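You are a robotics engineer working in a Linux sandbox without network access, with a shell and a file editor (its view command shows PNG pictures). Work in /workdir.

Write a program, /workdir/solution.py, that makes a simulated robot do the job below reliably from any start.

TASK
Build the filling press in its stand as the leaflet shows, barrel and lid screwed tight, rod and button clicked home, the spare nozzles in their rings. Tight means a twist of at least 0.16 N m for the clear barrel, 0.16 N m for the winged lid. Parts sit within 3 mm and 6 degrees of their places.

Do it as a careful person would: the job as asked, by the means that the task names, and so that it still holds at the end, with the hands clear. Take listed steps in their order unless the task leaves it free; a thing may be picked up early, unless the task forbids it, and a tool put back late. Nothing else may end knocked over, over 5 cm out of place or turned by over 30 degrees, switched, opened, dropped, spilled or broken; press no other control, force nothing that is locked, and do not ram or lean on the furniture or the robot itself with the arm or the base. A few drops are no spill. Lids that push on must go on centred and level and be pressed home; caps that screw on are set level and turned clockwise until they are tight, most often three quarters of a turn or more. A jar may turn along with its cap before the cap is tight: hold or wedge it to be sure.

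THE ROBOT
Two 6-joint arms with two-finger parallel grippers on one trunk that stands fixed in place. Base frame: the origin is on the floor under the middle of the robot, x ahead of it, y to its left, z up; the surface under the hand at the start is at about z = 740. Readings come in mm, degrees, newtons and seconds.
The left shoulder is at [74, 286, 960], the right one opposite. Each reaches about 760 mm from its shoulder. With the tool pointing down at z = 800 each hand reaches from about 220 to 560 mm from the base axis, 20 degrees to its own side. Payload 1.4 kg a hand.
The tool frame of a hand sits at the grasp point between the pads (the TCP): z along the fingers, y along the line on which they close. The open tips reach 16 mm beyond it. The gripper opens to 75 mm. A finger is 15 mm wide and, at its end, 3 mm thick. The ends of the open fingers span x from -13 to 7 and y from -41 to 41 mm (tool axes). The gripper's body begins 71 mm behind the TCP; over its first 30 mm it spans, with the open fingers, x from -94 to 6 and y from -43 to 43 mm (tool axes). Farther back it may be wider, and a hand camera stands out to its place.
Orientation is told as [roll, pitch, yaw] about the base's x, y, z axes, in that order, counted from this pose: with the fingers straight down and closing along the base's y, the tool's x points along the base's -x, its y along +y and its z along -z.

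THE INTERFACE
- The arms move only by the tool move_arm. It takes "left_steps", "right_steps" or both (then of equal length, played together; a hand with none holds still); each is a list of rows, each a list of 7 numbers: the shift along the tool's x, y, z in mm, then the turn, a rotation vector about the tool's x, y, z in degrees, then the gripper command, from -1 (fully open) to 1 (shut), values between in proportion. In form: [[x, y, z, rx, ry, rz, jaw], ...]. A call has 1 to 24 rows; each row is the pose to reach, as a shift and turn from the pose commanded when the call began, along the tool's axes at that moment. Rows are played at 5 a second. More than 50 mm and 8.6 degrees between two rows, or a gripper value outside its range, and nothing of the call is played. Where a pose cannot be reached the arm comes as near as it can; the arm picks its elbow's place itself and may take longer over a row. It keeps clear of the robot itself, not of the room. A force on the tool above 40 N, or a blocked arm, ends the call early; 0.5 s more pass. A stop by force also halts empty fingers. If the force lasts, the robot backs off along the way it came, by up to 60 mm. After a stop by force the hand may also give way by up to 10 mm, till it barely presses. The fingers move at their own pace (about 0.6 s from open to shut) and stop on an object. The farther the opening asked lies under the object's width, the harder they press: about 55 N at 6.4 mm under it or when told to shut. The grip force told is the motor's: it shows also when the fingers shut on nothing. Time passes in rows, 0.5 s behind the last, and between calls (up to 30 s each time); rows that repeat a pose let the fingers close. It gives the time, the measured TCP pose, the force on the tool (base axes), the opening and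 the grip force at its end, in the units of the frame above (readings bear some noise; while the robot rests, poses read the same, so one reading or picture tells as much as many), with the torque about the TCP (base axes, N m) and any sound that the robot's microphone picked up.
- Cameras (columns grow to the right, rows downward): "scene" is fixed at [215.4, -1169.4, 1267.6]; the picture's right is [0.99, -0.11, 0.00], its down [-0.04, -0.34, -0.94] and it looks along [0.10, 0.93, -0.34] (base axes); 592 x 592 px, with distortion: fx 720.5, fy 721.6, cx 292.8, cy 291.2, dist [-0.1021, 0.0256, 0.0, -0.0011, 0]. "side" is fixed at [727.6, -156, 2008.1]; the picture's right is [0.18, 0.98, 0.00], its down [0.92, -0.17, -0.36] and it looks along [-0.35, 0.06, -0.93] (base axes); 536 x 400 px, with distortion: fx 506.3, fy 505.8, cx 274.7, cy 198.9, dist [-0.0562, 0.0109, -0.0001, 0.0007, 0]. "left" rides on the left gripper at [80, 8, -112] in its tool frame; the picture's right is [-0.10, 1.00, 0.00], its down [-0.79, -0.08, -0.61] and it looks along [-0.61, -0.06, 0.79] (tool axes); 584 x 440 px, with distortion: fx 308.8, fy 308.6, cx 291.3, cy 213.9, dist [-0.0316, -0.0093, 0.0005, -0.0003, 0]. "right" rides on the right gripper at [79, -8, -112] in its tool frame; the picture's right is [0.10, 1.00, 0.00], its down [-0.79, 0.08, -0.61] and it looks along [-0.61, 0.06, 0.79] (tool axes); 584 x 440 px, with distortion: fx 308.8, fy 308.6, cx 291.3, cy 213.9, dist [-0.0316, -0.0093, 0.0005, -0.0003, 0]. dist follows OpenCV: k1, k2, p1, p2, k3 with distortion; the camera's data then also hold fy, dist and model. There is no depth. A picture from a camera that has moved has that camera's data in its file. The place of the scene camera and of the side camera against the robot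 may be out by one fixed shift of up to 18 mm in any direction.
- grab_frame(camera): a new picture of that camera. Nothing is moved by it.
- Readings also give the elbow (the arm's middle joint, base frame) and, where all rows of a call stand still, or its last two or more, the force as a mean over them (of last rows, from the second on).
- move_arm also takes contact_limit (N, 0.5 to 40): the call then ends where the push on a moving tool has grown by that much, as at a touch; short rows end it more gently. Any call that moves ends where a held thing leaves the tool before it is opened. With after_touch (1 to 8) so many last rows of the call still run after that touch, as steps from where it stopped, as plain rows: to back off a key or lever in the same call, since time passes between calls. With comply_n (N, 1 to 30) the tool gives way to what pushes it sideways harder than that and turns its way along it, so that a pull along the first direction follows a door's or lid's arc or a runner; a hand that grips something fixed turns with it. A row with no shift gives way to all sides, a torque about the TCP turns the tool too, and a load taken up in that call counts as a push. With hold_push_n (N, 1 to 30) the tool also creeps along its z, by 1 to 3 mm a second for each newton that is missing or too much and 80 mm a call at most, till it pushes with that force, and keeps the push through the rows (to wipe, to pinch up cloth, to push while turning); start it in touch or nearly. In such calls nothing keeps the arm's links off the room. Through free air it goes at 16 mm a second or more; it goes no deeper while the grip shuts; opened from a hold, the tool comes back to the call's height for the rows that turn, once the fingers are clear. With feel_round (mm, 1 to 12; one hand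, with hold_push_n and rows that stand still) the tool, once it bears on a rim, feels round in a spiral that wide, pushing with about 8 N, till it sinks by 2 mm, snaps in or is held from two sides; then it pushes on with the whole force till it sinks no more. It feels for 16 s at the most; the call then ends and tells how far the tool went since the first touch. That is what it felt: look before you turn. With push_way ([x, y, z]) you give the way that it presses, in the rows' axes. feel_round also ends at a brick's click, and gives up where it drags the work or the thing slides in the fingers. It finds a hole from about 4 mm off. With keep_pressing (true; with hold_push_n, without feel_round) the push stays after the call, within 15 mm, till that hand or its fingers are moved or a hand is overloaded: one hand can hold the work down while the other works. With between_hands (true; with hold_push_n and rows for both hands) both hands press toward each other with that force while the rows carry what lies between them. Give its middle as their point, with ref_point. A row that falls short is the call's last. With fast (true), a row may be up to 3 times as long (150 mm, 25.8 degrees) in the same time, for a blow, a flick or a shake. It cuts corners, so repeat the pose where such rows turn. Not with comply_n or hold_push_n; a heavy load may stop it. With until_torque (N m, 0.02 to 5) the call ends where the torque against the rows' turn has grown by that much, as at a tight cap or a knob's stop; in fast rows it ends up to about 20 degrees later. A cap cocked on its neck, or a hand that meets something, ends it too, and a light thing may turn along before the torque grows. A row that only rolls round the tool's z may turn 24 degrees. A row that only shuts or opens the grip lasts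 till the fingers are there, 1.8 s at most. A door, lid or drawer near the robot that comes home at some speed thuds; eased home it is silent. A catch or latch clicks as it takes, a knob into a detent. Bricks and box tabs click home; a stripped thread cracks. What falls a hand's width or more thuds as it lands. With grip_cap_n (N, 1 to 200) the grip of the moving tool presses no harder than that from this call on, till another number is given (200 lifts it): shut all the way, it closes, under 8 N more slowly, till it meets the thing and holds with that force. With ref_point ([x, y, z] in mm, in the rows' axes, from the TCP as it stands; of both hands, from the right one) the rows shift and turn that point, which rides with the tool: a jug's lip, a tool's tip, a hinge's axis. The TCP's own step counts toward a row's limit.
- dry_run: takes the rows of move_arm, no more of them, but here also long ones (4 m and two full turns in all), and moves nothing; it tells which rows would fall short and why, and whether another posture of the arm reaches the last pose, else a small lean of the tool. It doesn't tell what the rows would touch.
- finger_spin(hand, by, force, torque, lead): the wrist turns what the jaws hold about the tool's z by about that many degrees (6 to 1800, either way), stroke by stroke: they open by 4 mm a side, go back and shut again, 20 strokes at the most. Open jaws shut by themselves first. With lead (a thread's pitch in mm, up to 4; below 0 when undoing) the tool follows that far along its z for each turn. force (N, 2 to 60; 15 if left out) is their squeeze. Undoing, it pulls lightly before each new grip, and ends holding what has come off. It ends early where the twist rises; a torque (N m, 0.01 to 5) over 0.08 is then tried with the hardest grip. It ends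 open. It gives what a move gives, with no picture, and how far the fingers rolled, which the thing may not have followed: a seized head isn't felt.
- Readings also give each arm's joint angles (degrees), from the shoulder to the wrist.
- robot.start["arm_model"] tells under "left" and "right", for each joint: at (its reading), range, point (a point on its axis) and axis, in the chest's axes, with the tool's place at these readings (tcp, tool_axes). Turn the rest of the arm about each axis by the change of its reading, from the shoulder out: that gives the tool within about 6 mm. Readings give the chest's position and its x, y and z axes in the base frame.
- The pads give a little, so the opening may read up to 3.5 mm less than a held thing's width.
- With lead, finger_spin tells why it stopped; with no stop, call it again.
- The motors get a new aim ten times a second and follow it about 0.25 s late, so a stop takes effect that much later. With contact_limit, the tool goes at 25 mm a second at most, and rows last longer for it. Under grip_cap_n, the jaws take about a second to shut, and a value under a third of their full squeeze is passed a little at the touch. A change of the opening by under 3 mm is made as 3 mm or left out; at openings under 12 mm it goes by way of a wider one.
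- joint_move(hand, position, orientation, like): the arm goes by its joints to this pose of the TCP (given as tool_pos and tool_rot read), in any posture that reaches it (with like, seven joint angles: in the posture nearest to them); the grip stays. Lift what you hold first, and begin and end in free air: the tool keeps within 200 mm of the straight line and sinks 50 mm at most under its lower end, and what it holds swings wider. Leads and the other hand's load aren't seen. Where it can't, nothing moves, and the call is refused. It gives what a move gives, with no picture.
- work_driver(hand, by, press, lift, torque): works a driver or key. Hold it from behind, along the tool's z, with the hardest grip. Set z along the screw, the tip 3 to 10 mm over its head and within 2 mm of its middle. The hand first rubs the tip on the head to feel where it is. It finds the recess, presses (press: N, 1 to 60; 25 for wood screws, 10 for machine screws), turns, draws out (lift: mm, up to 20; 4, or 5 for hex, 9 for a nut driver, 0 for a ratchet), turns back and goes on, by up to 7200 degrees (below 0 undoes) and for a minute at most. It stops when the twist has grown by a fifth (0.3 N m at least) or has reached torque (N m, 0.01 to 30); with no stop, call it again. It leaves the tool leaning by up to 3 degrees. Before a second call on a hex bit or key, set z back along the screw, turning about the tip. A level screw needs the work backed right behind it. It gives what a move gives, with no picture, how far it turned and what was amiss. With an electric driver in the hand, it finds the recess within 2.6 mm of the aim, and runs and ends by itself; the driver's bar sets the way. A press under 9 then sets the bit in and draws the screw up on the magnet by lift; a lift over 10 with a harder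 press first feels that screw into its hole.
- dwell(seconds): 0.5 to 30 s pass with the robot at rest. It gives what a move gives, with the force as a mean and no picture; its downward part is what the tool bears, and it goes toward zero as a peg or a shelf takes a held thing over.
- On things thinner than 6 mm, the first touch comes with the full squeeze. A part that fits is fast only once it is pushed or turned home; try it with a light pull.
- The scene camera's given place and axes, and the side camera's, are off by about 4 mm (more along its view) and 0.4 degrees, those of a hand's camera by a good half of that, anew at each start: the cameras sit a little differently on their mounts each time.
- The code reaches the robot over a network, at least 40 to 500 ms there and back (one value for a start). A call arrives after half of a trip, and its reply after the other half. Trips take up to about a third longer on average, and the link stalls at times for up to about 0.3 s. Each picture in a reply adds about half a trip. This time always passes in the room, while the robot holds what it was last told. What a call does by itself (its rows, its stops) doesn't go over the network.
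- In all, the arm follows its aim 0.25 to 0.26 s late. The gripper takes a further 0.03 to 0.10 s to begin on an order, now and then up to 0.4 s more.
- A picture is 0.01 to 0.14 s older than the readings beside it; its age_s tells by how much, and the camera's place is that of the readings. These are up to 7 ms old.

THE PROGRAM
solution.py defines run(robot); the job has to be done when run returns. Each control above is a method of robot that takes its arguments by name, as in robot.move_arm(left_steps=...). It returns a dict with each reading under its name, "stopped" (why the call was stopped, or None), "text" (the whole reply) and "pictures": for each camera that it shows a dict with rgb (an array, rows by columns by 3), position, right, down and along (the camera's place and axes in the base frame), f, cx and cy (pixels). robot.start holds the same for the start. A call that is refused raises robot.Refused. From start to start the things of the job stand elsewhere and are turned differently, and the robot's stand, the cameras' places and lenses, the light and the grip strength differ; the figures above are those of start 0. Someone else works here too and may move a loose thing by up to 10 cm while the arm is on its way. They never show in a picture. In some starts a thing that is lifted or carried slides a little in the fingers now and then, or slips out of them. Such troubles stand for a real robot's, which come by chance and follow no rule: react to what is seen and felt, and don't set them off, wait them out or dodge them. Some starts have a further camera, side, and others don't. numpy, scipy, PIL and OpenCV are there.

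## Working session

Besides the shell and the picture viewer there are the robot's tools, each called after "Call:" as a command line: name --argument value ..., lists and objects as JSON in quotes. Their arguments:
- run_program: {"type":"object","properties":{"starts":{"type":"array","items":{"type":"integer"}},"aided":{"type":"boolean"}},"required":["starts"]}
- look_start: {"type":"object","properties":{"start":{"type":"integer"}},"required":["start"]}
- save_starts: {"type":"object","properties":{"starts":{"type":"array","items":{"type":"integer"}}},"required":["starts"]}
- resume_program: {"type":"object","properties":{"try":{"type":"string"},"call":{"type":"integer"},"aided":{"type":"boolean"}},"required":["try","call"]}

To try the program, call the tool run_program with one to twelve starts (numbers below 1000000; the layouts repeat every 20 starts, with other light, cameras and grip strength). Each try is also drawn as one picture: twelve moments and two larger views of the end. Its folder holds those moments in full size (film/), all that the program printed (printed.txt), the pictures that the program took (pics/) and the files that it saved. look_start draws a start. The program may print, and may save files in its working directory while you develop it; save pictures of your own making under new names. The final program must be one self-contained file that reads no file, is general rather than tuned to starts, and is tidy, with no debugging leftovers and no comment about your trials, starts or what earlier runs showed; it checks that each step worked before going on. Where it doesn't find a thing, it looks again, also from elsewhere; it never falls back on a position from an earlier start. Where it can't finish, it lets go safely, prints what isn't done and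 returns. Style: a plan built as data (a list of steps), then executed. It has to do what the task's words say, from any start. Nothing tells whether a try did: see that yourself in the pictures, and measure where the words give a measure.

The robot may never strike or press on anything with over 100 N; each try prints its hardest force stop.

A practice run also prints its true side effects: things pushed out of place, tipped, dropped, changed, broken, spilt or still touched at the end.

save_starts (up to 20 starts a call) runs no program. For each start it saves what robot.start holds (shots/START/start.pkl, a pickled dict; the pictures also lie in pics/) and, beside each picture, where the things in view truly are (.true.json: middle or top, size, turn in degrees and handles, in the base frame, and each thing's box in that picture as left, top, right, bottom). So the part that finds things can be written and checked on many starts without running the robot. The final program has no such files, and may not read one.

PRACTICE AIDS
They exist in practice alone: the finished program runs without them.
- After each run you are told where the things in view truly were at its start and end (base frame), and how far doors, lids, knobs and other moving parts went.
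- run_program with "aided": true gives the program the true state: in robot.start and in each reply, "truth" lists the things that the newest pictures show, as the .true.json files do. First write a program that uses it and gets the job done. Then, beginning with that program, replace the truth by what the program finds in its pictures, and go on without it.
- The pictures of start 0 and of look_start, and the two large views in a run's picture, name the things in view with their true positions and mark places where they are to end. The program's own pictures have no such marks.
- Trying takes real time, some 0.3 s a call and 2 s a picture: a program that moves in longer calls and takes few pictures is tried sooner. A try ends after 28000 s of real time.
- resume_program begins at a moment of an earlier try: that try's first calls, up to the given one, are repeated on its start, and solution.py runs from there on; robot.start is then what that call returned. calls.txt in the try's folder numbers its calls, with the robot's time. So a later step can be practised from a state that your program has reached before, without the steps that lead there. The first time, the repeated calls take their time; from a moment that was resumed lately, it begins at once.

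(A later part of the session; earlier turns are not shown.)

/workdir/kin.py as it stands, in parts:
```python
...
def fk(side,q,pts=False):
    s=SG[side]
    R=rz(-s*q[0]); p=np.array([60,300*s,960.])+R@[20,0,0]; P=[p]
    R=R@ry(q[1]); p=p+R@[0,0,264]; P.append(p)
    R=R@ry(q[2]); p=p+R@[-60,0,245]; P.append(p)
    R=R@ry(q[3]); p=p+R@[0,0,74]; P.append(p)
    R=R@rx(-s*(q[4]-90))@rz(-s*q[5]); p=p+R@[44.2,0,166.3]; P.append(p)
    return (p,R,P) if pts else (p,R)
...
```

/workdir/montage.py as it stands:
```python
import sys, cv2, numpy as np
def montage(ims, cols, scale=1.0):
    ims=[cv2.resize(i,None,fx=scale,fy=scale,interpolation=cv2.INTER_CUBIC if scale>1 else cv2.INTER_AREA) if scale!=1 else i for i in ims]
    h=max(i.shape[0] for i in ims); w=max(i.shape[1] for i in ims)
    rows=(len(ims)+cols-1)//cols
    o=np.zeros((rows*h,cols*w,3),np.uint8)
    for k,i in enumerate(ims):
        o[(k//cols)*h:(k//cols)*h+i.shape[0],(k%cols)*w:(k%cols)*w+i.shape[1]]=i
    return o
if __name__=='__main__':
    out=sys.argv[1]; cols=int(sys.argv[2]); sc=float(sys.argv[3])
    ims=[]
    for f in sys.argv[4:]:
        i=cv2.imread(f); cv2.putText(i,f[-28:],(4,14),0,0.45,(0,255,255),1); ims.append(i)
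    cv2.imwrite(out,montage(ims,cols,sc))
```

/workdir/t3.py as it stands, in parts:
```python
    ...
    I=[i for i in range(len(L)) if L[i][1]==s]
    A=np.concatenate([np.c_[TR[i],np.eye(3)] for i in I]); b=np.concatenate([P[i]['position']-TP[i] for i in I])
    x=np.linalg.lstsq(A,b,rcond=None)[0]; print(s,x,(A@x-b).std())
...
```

View /workdir/v/a.png

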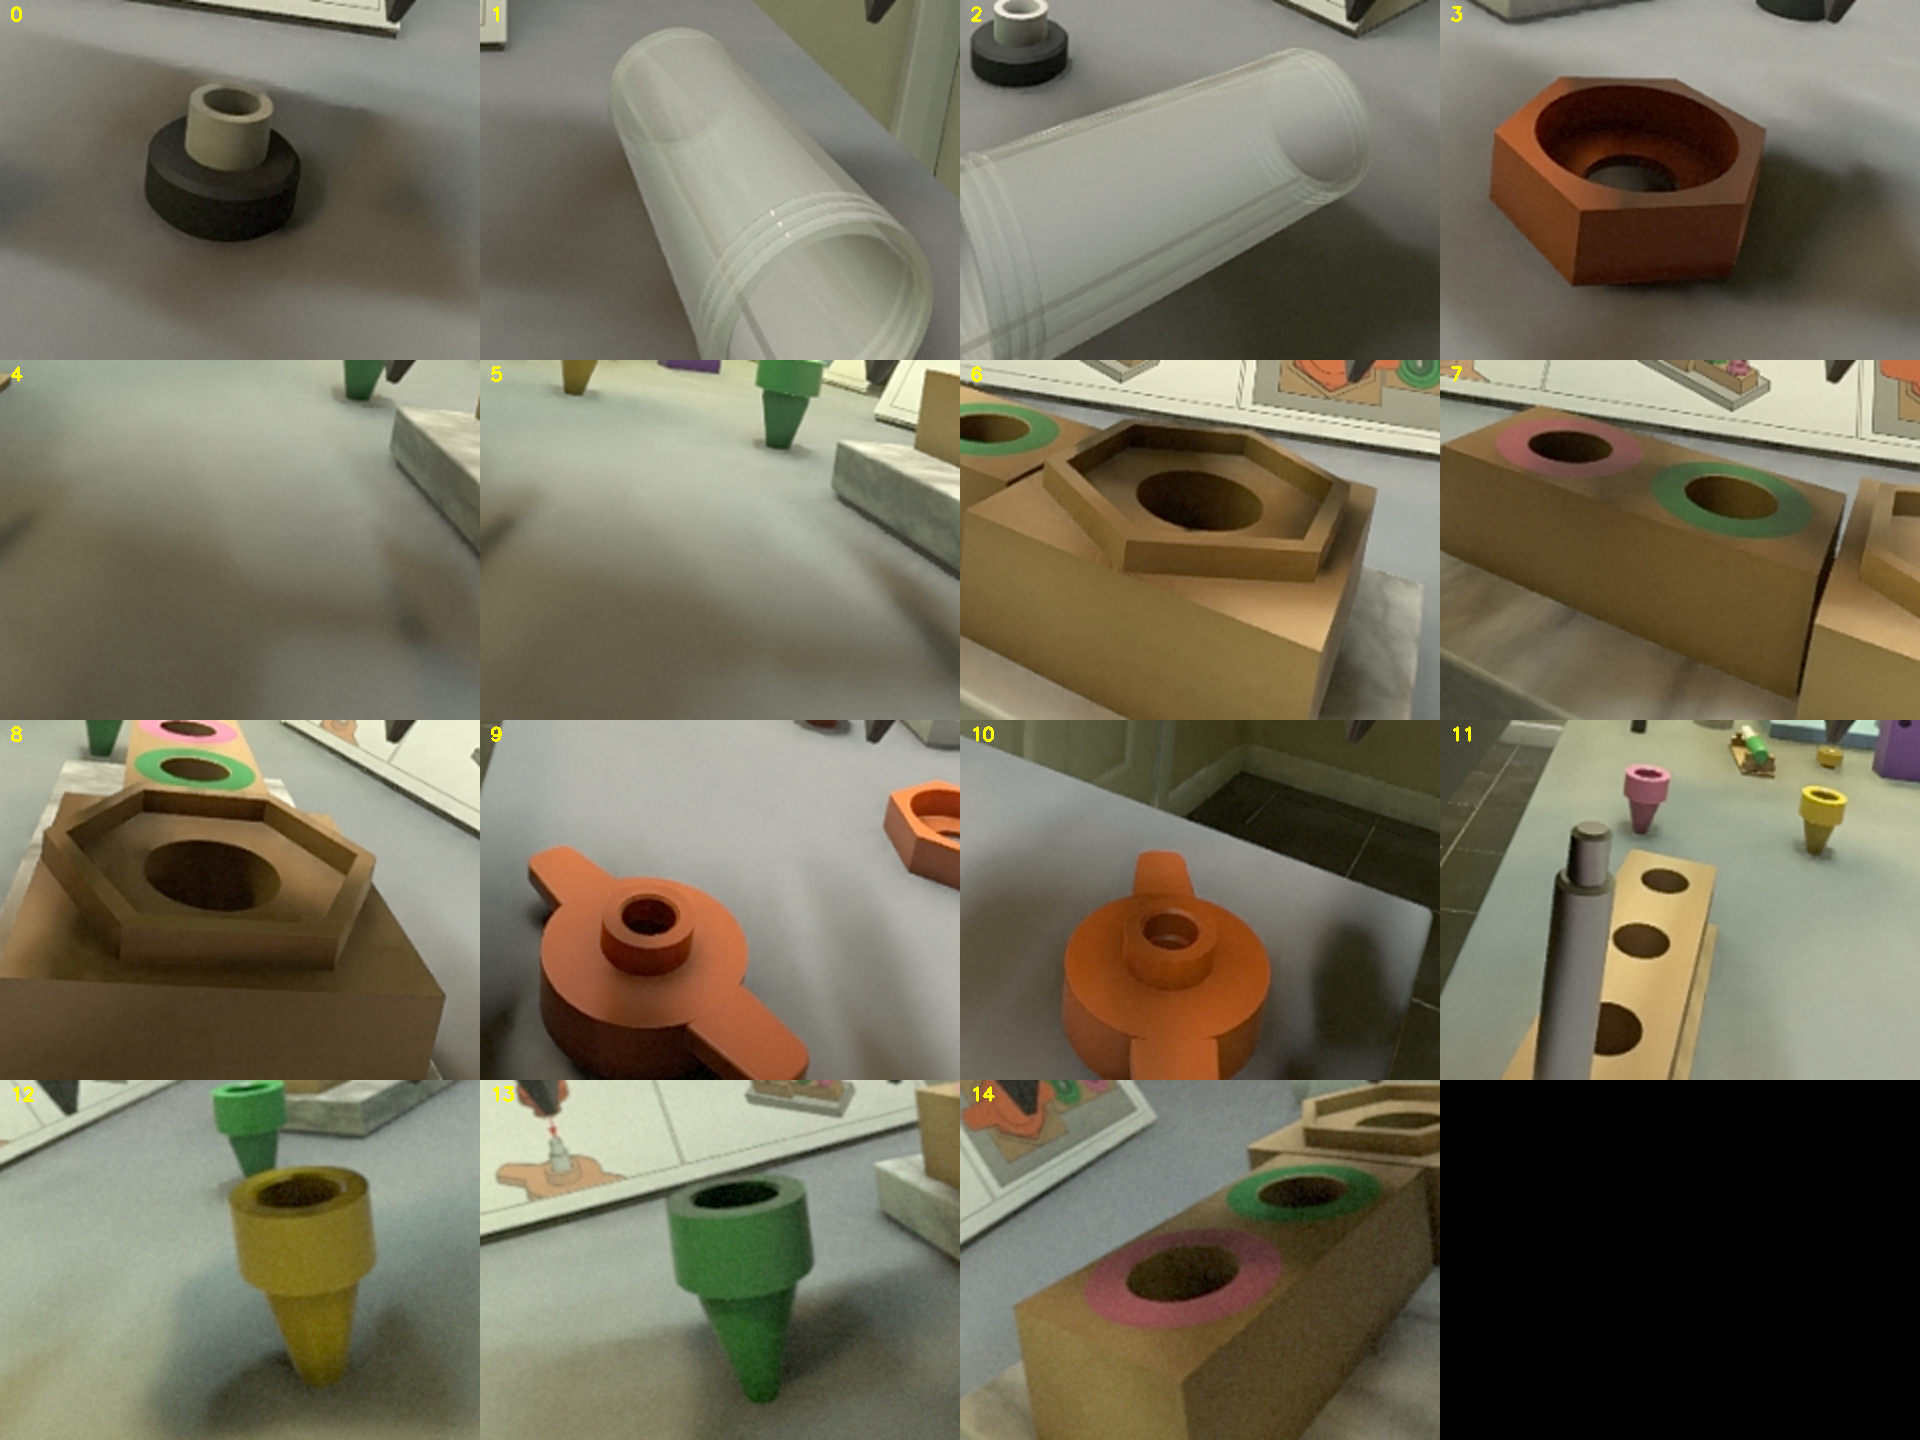

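```bash
mkdir -p /workdir/src; cd /workdir; cat > src/a_geometry.py <<'E'
"""Builds the filling press in its stand with a two-armed robot.

The hands first photograph the table. From those pictures the program works out how far the
arms truly are from their readings and where the parts lie. It then carries out PLAN: each part
is measured from close by, picked up, measured again in the fingers, set in its place and checked.
Lengths are in mm, angles in degrees, forces in N and torques in N m.
"""
import itertools
from dataclasses import dataclass, field

import cv2
import numpy as np
from scipy.linalg import block_diag
from scipy.spatial import ConvexHull
from scipy.spatial.transform import Rotation

TABLE = 740.0
X, Y, Z = np.eye(3)


# ---------------------------------------------------------------- geometry

def unit(v):
    v = np.asarray(v, float)
    return v / np.maximum(np.linalg.norm(v, axis=-1, keepdims=True), 1e-12)


def length(v):
    return float(np.linalg.norm(v))


def wrap(angle, period=360.0):
    return (angle + period / 2) % period - period / 2


def bearing(v):
    return float(np.degrees(np.arctan2(v[1], v[0])))


def angle_between(a, b):
    return float(np.degrees(np.arccos(np.clip(unit(a) @ unit(b), -1, 1))))


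def rotation(vector):
    return cv2.Rodrigues(np.radians(np.asarray(vector, float)))[0]


def rotation_vector(matrix):
    return Rotation.from_matrix(matrix).as_rotvec(degrees=True)


def turn_x(angle):
    return rotation(X * angle)


def turn_y(angle):
    return rotation(Y * angle)


def turn_z(angle):
    return rotation(Z * angle)


def turn_onto(a, b):
    """The smallest rotation that takes direction a to direction b."""
    return rotation(unit(np.cross(a, b)) * angle_between(a, b))


def cross_matrix(v):
    return np.cross(v[..., None, :], -np.eye(3))


class Pose:
    """A place and a set of axes; calling it takes points from its frame to its parent's."""

    def __init__(self, pos=(0, 0, 0), rot=np.eye(3)):
        self.pos, self.rot = np.array(pos, float), np.array(rot, float)

    def __call__(self, points):
        return np.asarray(points, float) @ self.rot.T + self.pos

    def __mul__(self, other):
        return Pose(self(other.pos), self.rot @ other.rot)

    @property
    def inverse(self):
        return Pose(-self.pos @ self.rot, self.rot.T)

    @property
    def axis(self):
        return self.rot[:, 2]

    @property
    def yaw(self):
        return bearing(self.rot[:, 0])

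    def shifted(self, shift):
        return Pose(self.pos + shift, self.rot)

    def moved(self, step):
        """Shifted by step[:3] and turned about its own origin by step[3:], in the parent's axes."""
        return Pose(self.pos + step[:3], rotation(step[3:]) @ self.rot)

    def step_to(self, other):
        return np.r_[other.pos - self.pos, rotation_vector(other.rot @ self.rot.T)]

    def turned_about(self, point, rot):
        return Pose(point + rot @ (self.pos - point), rot @ self.rot)


# ---------------------------------------------------------------- the arm

SIDES = {"left": 1, "right": -1}
TOOL_DOWN = np.diag([-1.0, 1.0, -1.0])
JOINT_MIN = np.array([-148, -88, 22, -88, 2, -118.0])
JOINT_MAX = np.array([173, 118, 175, 88, 178, 118.0])
JOINT_STIFFNESS = np.array([80, 80, 80, 10.5, 10.5, 10.5]) * np.pi / 180  # N m per degree
SHOULDER_OUT, UPPER_ARM, FOREARM, FOREARM_OFFSET, WRIST = 20.0, 264.0, 245.0, 60.0, 74.0
TCP_FROM_WRIST = np.array([44.2, 0, 166.3])


def arm_base(side):
    return np.array([60.0, 300.0 * SIDES[side], 960.0])


def tool_axes(heading, tilt):
    """Fingers closing level, tilted from straight down toward the heading, the camera behind them."""
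    return turn_z(heading) @ turn_y(-tilt) @ TOOL_DOWN


def arm_chain(side, q):
    """The tool's pose, and a point and the direction of each joint's axis."""
    s = SIDES[side]
    rot = turn_z(-s * q[0])
    points, axes = [arm_base(side), arm_base(side) + rot[:, 0] * SHOULDER_OUT], [-s * Z]
    for angle, link in zip(q[1:4], ([0, 0, UPPER_ARM], [-FOREARM_OFFSET, 0, FOREARM], [0, 0, WRIST])):
        rot = rot @ turn_y(angle)
        axes.append(rot[:, 1])
        points.append(points[-1] + rot @ link)
    axes.append(-s * rot[:, 0])
    rot = rot @ turn_x(-s * (q[4] - 90)) @ turn_z(-s * q[5])
    axes.append(-s * rot[:, 2])
    points.append(points[-1])
    return Pose(points[-1] + rot @ TCP_FROM_WRIST, rot), np.array(points), np.array(axes)


def forward(side, q):
    return arm_chain(side, q)[0]


def jacobian(side, q):
    """Joint torques are its transpose times the force and torque at the TCP."""
    tool, points, axes = arm_chain(side, q)
    return np.r_[np.cross(axes, tool.pos - points).T / 1000, axes.T]


def inverse(side, tool):
    """The joint angles for a tool pose; beyond reach the elbow comes out straight."""
    s = SIDES[side]
    wrist = tool.pos - tool.rot @ TCP_FROM_WRIST - arm_base(side)
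    swing = bearing(wrist)
    m = turn_z(-swing) @ tool.rot
    pitch = np.arctan2(m[0, 2], m[2, 2]) % (2 * np.pi)
    out = np.hypot(wrist[0], wrist[1]) - SHOULDER_OUT - WRIST * np.sin(pitch)
    up = wrist[2] - WRIST * np.cos(pitch)
    fore = np.hypot(FOREARM, FOREARM_OFFSET)
    bend = np.arccos(np.clip((out ** 2 + up ** 2 - UPPER_ARM ** 2 - fore ** 2) / (2 * UPPER_ARM * fore), -1, 1))
    shoulder = np.arctan2(out, up) - np.arctan2(fore * np.sin(bend), UPPER_ARM + fore * np.cos(bend))
    elbow = bend + np.arctan2(FOREARM_OFFSET, FOREARM)
    sideways, roll = np.arcsin(np.clip(-m[1, 2], -1, 1)), np.arctan2(m[1, 0], m[1, 1])
    return np.r_[-s * swing, np.degrees([shoulder, elbow, pitch - shoulder - elbow, np.pi / 2 - s * sideways, -s * roll])]


def joint_margin(q):
    return float(min((q - JOINT_MIN).min(), (JOINT_MAX - q).min()))


E
cat > src/b_shapes.py <<'E'
# ---------------------------------------------------------------- shapes and their edges

EDGE_SPACING = 1.5


def line_points(a, b, spacing=EDGE_SPACING):
    """Points along a line, each with the line's direction."""
    count = max(1, int(length(b - a) / spacing))
    points = a + (b - a) * ((np.arange(count) + 0.5) / count)[:, None]
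    return np.c_[points, np.tile(unit(b - a), (count, 1))]


def circle_points(radius, height, x=0.0):
    a = np.linspace(0, 2 * np.pi, max(12, int(2 * np.pi * radius / EDGE_SPACING)), endpoint=False) + 0.01
    return np.c_[x + radius * np.cos(a), radius * np.sin(a), np.full(len(a), height), -np.sin(a), np.cos(a), 0 * a]


class Lathe:
    """A solid turned about an upright axis; its profile of (radius, height) runs anticlockwise."""
    CELL = 0.1

    def __init__(self, profile, x=0.0):
        self.profile, self.centre = np.array(profile, float), X * x
        self.low = self.profile[:, 1].min() - 1
        cells = (self.profile - [0, self.low]) / self.CELL
        self.section = np.zeros(np.ceil(cells.max(0))[::-1].astype(int) + 10, np.uint8)
        cv2.fillPoly(self.section, [np.round(cells * 16).astype(np.int32)], 1, shift=4)

    def contains(self, p):
        r = np.hypot(p[..., 0] - self.centre[0], p[..., 1]) / self.CELL + 0.5
        h = (p[..., 2] - self.low) / self.CELL + 0.5
        rows, columns = self.section.shape
        return self.section[np.clip(h, 0, rows - 1).astype(int), np.minimum(r, columns - 1).astype(int)] > 0

    def edges(self):
        return np.concatenate([circle_points(r, h, self.centre[0]) for r, h in self.profile if r > 0])

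    def outline(self, eye):
        """The lines along which the rising walls turn away from the eye, each with its outward normal."""
        eye, lines = eye - self.centre, []
        for (r0, h0), (r1, h1) in zip(self.profile, np.roll(self.profile, -1, 0)):
            if h1 - h0 < 1 or min(r0, r1) <= 0:
                continue
            slope = (r1 - r0) / (h1 - h0)
            cosine = (r0 + slope * (eye[2] - h0)) / max(length(eye[:2]), 1e-6)
            if abs(cosine) < 1:
                for sign in (-1, 1):
                    out = turn_z(bearing(eye) + sign * np.degrees(np.arccos(cosine)))[:, 0]
                    line = line_points(self.centre + out * r0 + Z * h0, self.centre + out * r1 + Z * h1)
                    lines.append(np.c_[line, np.tile(out, (len(line), 1))])
        return lines


class Hull:
    """A convex solid."""

    def __init__(self, corners):
        self.hull = ConvexHull(np.array(corners, float))
        self.planes = np.unique(self.hull.equations.round(5), axis=0)

    def contains(self, p):
        return self.distance(p) < 0

    def distance(self, p):
        return (p @ self.planes[:, :3].T + self.planes[:, 3]).max(-1)

    def edges(self):
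        hull, lines = self.hull, []
        for i, neighbours in enumerate(hull.neighbors):
            for k, j in enumerate(neighbours):
                if j > i and hull.equations[i, :3] @ hull.equations[j, :3] < 0.99:
                    lines.append(line_points(*hull.points[np.delete(hull.simplices[i], k)]))
        return np.concatenate(lines)

    def outline(self, eye):
        return []


def prism(outline, low, high):
    return Hull([(x, y, z) for x, y in outline for z in (low, high)])


def box(xs, ys, zs):
    return Hull(list(itertools.product(xs, ys, zs)))


def hexagon(across, x=0.0):
    """Two of its flats face along x."""
    return [turn_z(30 + 60 * k)[:2, 0] * across / np.sqrt(3) + [x, 0] for k in range(6)]


def cylinder(radius, low, high, x=0.0):
    return Lathe([(0, low), (radius, low), (radius, high), (0, high)], x)


class Shape:
    """Solids less holes, with painted marks; it tells which of its edges an eye can see."""
    SIGHT_STEPS = np.r_[0.4, np.arange(1, 16, 1.0), np.arange(16, 60, 2.0), np.arange(60, 130, 4.0)]

    def __init__(self, solids, holes=(), marks=(), clear=False):
        self.solids, self.holes, self.clear = solids, holes, clear
        edges = np.concatenate([s.edges() for s in (*solids, *holes)])
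        across = unit(np.cross(edges[:, 3:], [0.37, 0.61, 0.7]))
        angles = np.radians(np.arange(7, 360, 15.0))[:, None, None]
        around = np.cos(angles) * across + np.sin(angles) * np.cross(edges[:, 3:], across)
        inside = self.contains(edges[:, :3] + 0.7 * around)
        share = inside.mean(0)
        outward = -unit((around * inside[..., None]).sum(0))
        sharp = (share > 0.1) & (share < 0.9) & (abs(share - 0.5) > 0.08)
        painted = [np.c_[mark, np.tile(Z, (len(mark), 1))] for mark in marks]
        self.edges = np.concatenate([np.c_[edges, outward][sharp], *painted])
        self.low, self.high = self.edges[:, :3].min(0), self.edges[:, :3].max(0)
        self.centre, self.radius = (self.low + self.high) / 2, length(self.high - self.low) / 2

    def contains(self, p):
        inside = np.any([s.contains(p) for s in self.solids], 0)
        return inside & ~np.any([h.contains(p) for h in self.holes], 0) if self.holes else inside

    def hides(self, points, eye):
        """Which of the points, given in this shape's frame, it covers from the eye."""
        hidden = np.zeros(len(points), bool)
        if self.clear:
            return hidden
        way = unit(eye - points)
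        with np.errstate(divide="ignore", invalid="ignore"):
            a, b = (self.low - 1 - points) / way, (self.high + 1 - points) / way
        enter, leave = np.maximum(np.minimum(a, b).max(1), 0), np.maximum(a, b).min(1)
        crossing = np.nonzero(leave > enter)[0]
        if len(crossing):
            steps = self.SIGHT_STEPS[self.SIGHT_STEPS < (leave - enter)[crossing].max() + 4]
            samples = points[crossing, None] + way[crossing, None] * (enter[crossing, None] + steps)[..., None]
            hidden[crossing] = self.contains(samples).any(1)
        return hidden

    def visible_edges(self, pose, eye, blockers=()):
        """Rows of point and direction, in this shape's frame; blockers are pairs of shape and pose."""
        own_eye = pose.inverse(eye)
        edges = np.concatenate([self.edges] + [line for s in self.solids for line in s.outline(own_eye)])
        lifted = edges[:, :3] + 0.25 * edges[:, 6:]
        shown = ~self.hides(lifted, own_eye)
        for shape, place in blockers:
            shown[shown] = ~shape.hides((place.inverse * pose)(lifted[shown]), place.inverse(eye))
        return edges[shown, :6]


E
cat > src/c_views.py <<'E'
# ---------------------------------------------------------------- pictures and fitting shapes to them

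class View:
    """A picture and the pose of its camera; blockers are the shapes known to stand in its way."""

    def __init__(self, picture):
        self.rgb = np.ascontiguousarray(picture["rgb"])
        self.focal = np.array([picture["f"], picture.get("fy", picture["f"])], float)
        self.middle = np.array([picture["cx"], picture["cy"]], float)
        self.lens = np.array(picture.get("dist", np.zeros(5)), float)
        axes = np.array([picture["right"], picture["down"], picture["along"]], float).T
        self.told = self.camera = Pose(picture["position"], Rotation.from_matrix(axes).as_matrix())
        self.size = np.array(self.rgb.shape[1::-1])
        self.blockers = []
        self.tone = self.toned(self.rgb)
        slopes = np.linalg.norm(self.tone[::3, 2::3][:, :-1] - self.tone[::3, :-2:3][:, :-1], axis=2) / 2
        self.grain = max(float(np.percentile(slopes, 40)), 0.35)

    @staticmethod
    def toned(rgb):
        return 100 * np.log(cv2.GaussianBlur(rgb.astype(np.float32), (0, 0), 0.7) + 35)

    def project(self, points):
        """Pixels of points in the base frame; those behind the camera land far outside the picture."""
        p = self.camera.inverse(points)
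        depth = np.maximum(p[..., 2], 1e-3)
        x, y = p[..., 0] / depth, p[..., 1] / depth
        k1, k2, p1, p2, k3 = self.lens
        r2 = np.minimum(x * x + y * y, 2.0)
        gain = 1 + r2 * (k1 + r2 * (k2 + r2 * k3))
        xc, yc = np.clip(x, -2, 2), np.clip(y, -2, 2)
        bent = np.stack([x * gain + 2 * p1 * xc * yc + p2 * (r2 + 2 * xc * xc),
                         y * gain + 2 * p2 * xc * yc + p1 * (r2 + 2 * yc * yc)], -1)
        return np.clip(bent * self.focal + self.middle, -1e4, 1e4)

    def straightened(self, pixels):
        """Pixels as the slopes of their rays in the camera's frame."""
        matrix = np.array([[self.focal[0], 0, self.middle[0]], [0, self.focal[1], self.middle[1]], [0, 0, 1]])
        return cv2.undistortPoints(np.array(pixels, float).reshape(-1, 1, 2), matrix, self.lens).reshape(-1, 2)

    def rays(self, pixels):
        slopes = self.straightened(pixels)
        return unit(np.c_[slopes, np.ones(len(slopes))]) @ self.camera.rot.T

    def shows(self, pixels, border=2):
        return ((pixels >= border) & (pixels <= self.size - 1 - border)).all(-1)

    def sample(self, image, pixels):
        """Values of the image at an array of pixels (rows by columns by 2)."""
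        return cv2.remap(image, pixels.astype(np.float32), None, cv2.INTER_LINEAR, borderMode=cv2.BORDER_REPLICATE)

    def trace(self, edges, pose):
        """Where edges lie in the picture, and their normals there."""
        pixels = self.project(pose(edges[:, :3]))
        along = unit(self.project(pose(edges[:, :3] + 0.2 * edges[:, 3:])) - pixels)
        return pixels, along[:, ::-1] * [1, -1]

    def contrast(self, pixels, normals, offsets):
        """How sharply the colour changes along each normal at each offset, in units of the grain."""
        points = pixels[:, None] + normals[:, None] * offsets[None, :, None]
        across, along = 0.75 * normals[:, None], normals[:, None, ::-1] * [1, -1]
        change = sum(self.sample(self.tone, points + across + k * along) -
                     self.sample(self.tone, points - across + k * along) for k in (-1.2, 0, 1.2))
        return np.linalg.norm(change, axis=2) / (4.5 * self.grain)

    def nearest_edges(self, pixels, normals, reach):
        """The offset of the likeliest edge along each normal, and a weight that is 0 where there is none."""
        offsets = np.arange(-np.ceil(reach) - 1, np.ceil(reach) + 1.01, 0.5)
        strength = self.contrast(pixels, normals, offsets)
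        left, mid, right = strength[:, :-2], strength[:, 1:-1], strength[:, 2:]
        merit = np.where((mid >= left) & (mid > right) & (mid > 1.8), mid / (mid + 6), 0)
        best = (merit * np.exp(-(offsets[1:-1] / reach) ** 2)).argmax(1)
        rows = np.arange(len(best))
        a, b, c = left[rows, best], mid[rows, best], right[rows, best]
        offset = offsets[1:-1][best] + 0.25 * np.clip((c - a) / np.maximum(2 * b - a - c, 1e-6), -1, 1)
        return offset, np.minimum(merit[rows, best] * 2, 1)


@dataclass
class Fit:
    pose: Pose
    match: float = 0.0       # share of the visible edges that were found in the pictures
    count: int = 0           # number of visible edge points
    spread: np.ndarray = field(default_factory=lambda: np.full(6, np.inf))


def shown_edges(shape, pose, view, blockers=()):
    edges = shape.visible_edges(pose, view.camera.pos, [*view.blockers, *blockers])
    return edges[view.shows(view.project(pose(edges[:, :3])), 3)]


def edge_score(view, edges, pose):
    """How well the edges lie on colour changes in the picture, from 0 to 1."""
    if len(edges) == 0:
        return 0.0
    strength = view.contrast(*view.trace(edges, pose), np.zeros(1))
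    return float((strength ** 2 / (strength ** 2 + 25)).mean())


def fit_shape(shape, pose, views, leeway, axes=np.eye(3), blockers=(), reach=4.0, prior=None):
    """Moves the shape onto the edges in the views.

    leeway tells how far it may lie from the prior pose along and about the given axes.
    """
    prior = prior or pose
    frame = block_diag(axes, axes)
    stiffness = frame @ np.diag(1 / np.square(leeway)) @ frame.T
    fit, shown = Fit(pose), []
    for k, radius in enumerate(np.r_[np.geomspace(reach, 1.5, 5), 1.5, 1.5]):
        if k in (0, 3):
            shown = [(view, shown_edges(shape, pose, view, blockers)) for view in views]
            shown = [(view, edges) for view, edges in shown if len(edges) >= 8]
        if not shown:
            return Fit(pose)
        normal, slope, found = stiffness.copy(), stiffness @ pose.step_to(prior), []
        for view, edges in shown:
            pixels, normals = view.trace(edges, pose)
            offset, weight = view.nearest_edges(pixels, normals, radius)
            found.append((weight > 0) & (abs(offset) < 1.0))
            points = pose(edges[:, :3])
            pull = np.stack([((view.project(points + 0.1 * axis) - pixels) * normals).sum(1) * 10 for axis in (X, Y, Z)], 1)
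            rows = np.c_[pull, np.radians(np.cross(points - pose.pos, pull))]
            weight = weight / (1 + (offset / (0.4 * radius)) ** 2) / max(1.0, len(edges) / 200)
            normal += rows.T @ (rows * weight[:, None])
            slope += rows.T @ (offset * weight)
        covariance = np.linalg.inv(normal)
        pose = pose.moved(covariance @ slope)
        found = np.concatenate(found)
        fit = Fit(pose, float(found.mean()), len(found), np.sqrt(np.diag(covariance)))
    return fit


E
cat > dev.py <<'E'
import glob,pickle,os,sys
_src=''.join(open(f).read() for f in sorted(glob.glob('/workdir/src/[a-y]_*.py')))
exec(compile(_src,'sol','exec'))
from montage import montage
np.set_printoptions(linewidth=200,suppress=True,precision=2)
def overlay(view,items,scale=3,pad=25,flip=True,gamma=0.7,crop=True):
    pts=[view.project(p(shown_edges(s,p,view,[i for i in items if i[0] is not s or i[1] is not p])[:,:3])) for s,p in items]
    a=np.concatenate(pts) if crop else np.zeros((0,2))
    if len(a): lo=np.maximum(a.min(0)-pad,0).astype(int); hi=np.minimum(a.max(0)+pad,view.size).astype(int)
    else: lo=np.zeros(2,int); hi=view.size
    im=view.rgb[lo[1]:hi[1],lo[0]:hi[0],::-1]; im=(255*(im/255.)**gamma).astype(np.uint8)
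    im=cv2.resize(im,None,fx=scale,fy=scale,interpolation=cv2.INTER_CUBIC)
    for k,P in enumerate(pts):
        for u in P:
            c=tuple(np.round(((u-lo)+.5)*scale-.5).astype(int).tolist()); cv2.circle(im,c,1 if scale>=3 else 0,[(255,0,0),(255,255,0),(255,0,255),(0,255,255)][k%4],-1)
    return cv2.rotate(im,cv2.ROTATE_180) if flip else im
def fitto(im,w,h):
    s=min(w/im.shape[1],h/im.shape[0]); return cv2.resize(im,None,fx=s,fy=s,interpolation=cv2.INTER_AREA)
E
cat > t4.py <<'E'
from dev import *
import kin
# kinematics cross-check
q=np.array([20,30,70,60,100,-30.])
for s in SIDES:
    p,R=kin.fk(s,q); t=forward(s,q); print(abs(t.pos-p).max(),abs(t.rot-R).max(),inverse(s,t))
    J=jacobian(s,q); print(abs(np.array([t.step_to(forward(s,q+d*.01))/.01*np.r_[[180/np.pi/1000]*3,1,1,1] for d in np.eye(6)]).T-J).max())
v=np.array([1.,2,3]); print(cross_matrix(v)@[3,1,2],np.cross(v,[3,1,2]))
E
python3 t4.py
```

```text
0.0 0.0 [ 20.  30.  70.  60. 100. -30.]
3.822709616368991e-05
0.0 0.0 [ 20.  30.  70.  60. 100. -30.]
3.822709616368991e-05
[ 1.  7. -5.] [ 1.  7. -5.]
```

```bash
cd /workdir; ls; ls src runs; wc -l src/* *.py; cat src/a_geometry.py
```

```text
dev.py
kin.py
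lib0.py
lib1.py
lib2.py
montage.py
pics
runs
sfm.py
shots
solution.py
src
start0
t1.py
t2.py
t3.py
t4.py
v
runs:
002_start4
003_start0
004_start0
005_start0
006_start0
006_start19
007_start0
008_start0
009_start0
010_start0
011_start0

src:
a_geometry.py
b_shapes.py
c_views.py
  177 src/a_geometry.py
  145 src/b_shapes.py
  132 src/c_views.py
   18 dev.py
   38 kin.py
   21 lib0.py
   15 lib1.py
   25 lib2.py
   15 montage.py
   62 sfm.py
  103 solution.py
   26 t1.py
   51 t2.py
   69 t3.py
    8 t4.py
  905 total
"""Builds the filling press in its stand with a two-armed robot.

The hands first photograph the table. From those pictures the program works out how far the
arms truly are from their readings and where the parts lie. It then carries out PLAN: each part
is measured from close by, picked up, measured again in the fingers, set in its place and checked.
Lengths are in mm, angles in degrees, forces in N and torques in N m.
"""
import itertools
from dataclasses import dataclass, field

import cv2
import numpy as np
from scipy.linalg import block_diag
from scipy.spatial import ConvexHull
from scipy.spatial.transform import Rotation

TABLE = 740.0
X, Y, Z = np.eye(3)


# ---------------------------------------------------------------- geometry

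def unit(v):
    v = np.asarray(v, float)
    return v / np.maximum(np.linalg.norm(v, axis=-1, keepdims=True), 1e-12)


def length(v):
    return float(np.linalg.norm(v))


def wrap(angle, period=360.0):
    return (angle + period / 2) % period - period / 2


def bearing(v):
    return float(np.degrees(np.arctan2(v[1], v[0])))


def angle_between(a, b):
    return float(np.degrees(np.arccos(np.clip(unit(a) @ unit(b), -1, 1))))


def rotation(vector):
    return cv2.Rodrigues(np.radians(np.asarray(vector, float)))[0]


def rotation_vector(matrix):
    return Rotation.from_matrix(matrix).as_rotvec(degrees=True)


def turn_x(angle):
    return rotation(X * angle)


def turn_y(angle):
    return rotation(Y * angle)


def turn_z(angle):
    return rotation(Z * angle)


def turn_onto(a, b):
    """The smallest rotation that takes direction a to direction b."""
    return rotation(unit(np.cross(a, b)) * angle_between(a, b))


def cross_matrix(v):
    return np.cross(v[..., None, :], -np.eye(3))


class Pose:
    """A place and a set of axes; calling it takes points from its frame to its parent's."""

    def __init__(self, pos=(0, 0, 0), rot=np.eye(3)):
        self.pos, self.rot = np.array(pos, float), np.array(rot, float)

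    def __call__(self, points):
        return np.asarray(points, float) @ self.rot.T + self.pos

    def __mul__(self, other):
        return Pose(self(other.pos), self.rot @ other.rot)

    @property
    def inverse(self):
        return Pose(-self.pos @ self.rot, self.rot.T)

    @property
    def axis(self):
        return self.rot[:, 2]

    @property
    def yaw(self):
        return bearing(self.rot[:, 0])

    def shifted(self, shift):
        return Pose(self.pos + shift, self.rot)

    def moved(self, step):
        """Shifted by step[:3] and turned about its own origin by step[3:], in the parent's axes."""
        return Pose(self.pos + step[:3], rotation(step[3:]) @ self.rot)

    def step_to(self, other):
        return np.r_[other.pos - self.pos, rotation_vector(other.rot @ self.rot.T)]

    def turned_about(self, point, rot):
        return Pose(point + rot @ (self.pos - point), rot @ self.rot)


# ---------------------------------------------------------------- the arm

SIDES = {"left": 1, "right": -1}
TOOL_DOWN = np.diag([-1.0, 1.0, -1.0])
JOINT_MIN = np.array([-148, -88, 22, -88, 2, -118.0])
JOINT_MAX = np.array([173, 118, 175, 88, 178, 118.0])
JOINT_STIFFNESS = np.array([80, 80, 80, 10.5, 10.5, 10.5]) * np.pi / 180  # N m per degree
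SHOULDER_OUT, UPPER_ARM, FOREARM, FOREARM_OFFSET, WRIST = 20.0, 264.0, 245.0, 60.0, 74.0
TCP_FROM_WRIST = np.array([44.2, 0, 166.3])


def arm_base(side):
    return np.array([60.0, 300.0 * SIDES[side], 960.0])


def tool_axes(heading, tilt):
    """Fingers closing level, tilted from straight down toward the heading, the camera behind them."""
    return turn_z(heading) @ turn_y(-tilt) @ TOOL_DOWN


def arm_chain(side, q):
    """The tool's pose, and a point and the direction of each joint's axis."""
    s = SIDES[side]
    rot = turn_z(-s * q[0])
    points, axes = [arm_base(side), arm_base(side) + rot[:, 0] * SHOULDER_OUT], [-s * Z]
    for angle, link in zip(q[1:4], ([0, 0, UPPER_ARM], [-FOREARM_OFFSET, 0, FOREARM], [0, 0, WRIST])):
        rot = rot @ turn_y(angle)
        axes.append(rot[:, 1])
        points.append(points[-1] + rot @ link)
    axes.append(-s * rot[:, 0])
    rot = rot @ turn_x(-s * (q[4] - 90)) @ turn_z(-s * q[5])
    axes.append(-s * rot[:, 2])
    points.append(points[-1])
    return Pose(points[-1] + rot @ TCP_FROM_WRIST, rot), np.array(points), np.array(axes)


def forward(side, q):
    return arm_chain(side, q)[0]


def jacobian(side, q):
    """Joint torques are its transpose times the force and torque at the TCP."""
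    tool, points, axes = arm_chain(side, q)
    return np.r_[np.cross(axes, tool.pos - points).T / 1000, axes.T]


def inverse(side, tool):
    """The joint angles for a tool pose; beyond reach the elbow comes out straight."""
    s = SIDES[side]
    wrist = tool.pos - tool.rot @ TCP_FROM_WRIST - arm_base(side)
    swing = bearing(wrist)
    m = turn_z(-swing) @ tool.rot
    pitch = np.arctan2(m[0, 2], m[2, 2]) % (2 * np.pi)
    out = np.hypot(wrist[0], wrist[1]) - SHOULDER_OUT - WRIST * np.sin(pitch)
    up = wrist[2] - WRIST * np.cos(pitch)
    fore = np.hypot(FOREARM, FOREARM_OFFSET)
    bend = np.arccos(np.clip((out ** 2 + up ** 2 - UPPER_ARM ** 2 - fore ** 2) / (2 * UPPER_ARM * fore), -1, 1))
    shoulder = np.arctan2(out, up) - np.arctan2(fore * np.sin(bend), UPPER_ARM + fore * np.cos(bend))
    elbow = bend + np.arctan2(FOREARM_OFFSET, FOREARM)
    sideways, roll = np.arcsin(np.clip(-m[1, 2], -1, 1)), np.arctan2(m[1, 0], m[1, 1])
    return np.r_[-s * swing, np.degrees([shoulder, elbow, pitch - shoulder - elbow, np.pi / 2 - s * sideways, -s * roll])]


def joint_margin(q):
    return float(min((q - JOINT_MIN).min(), (JOINT_MAX - q).min()))
```

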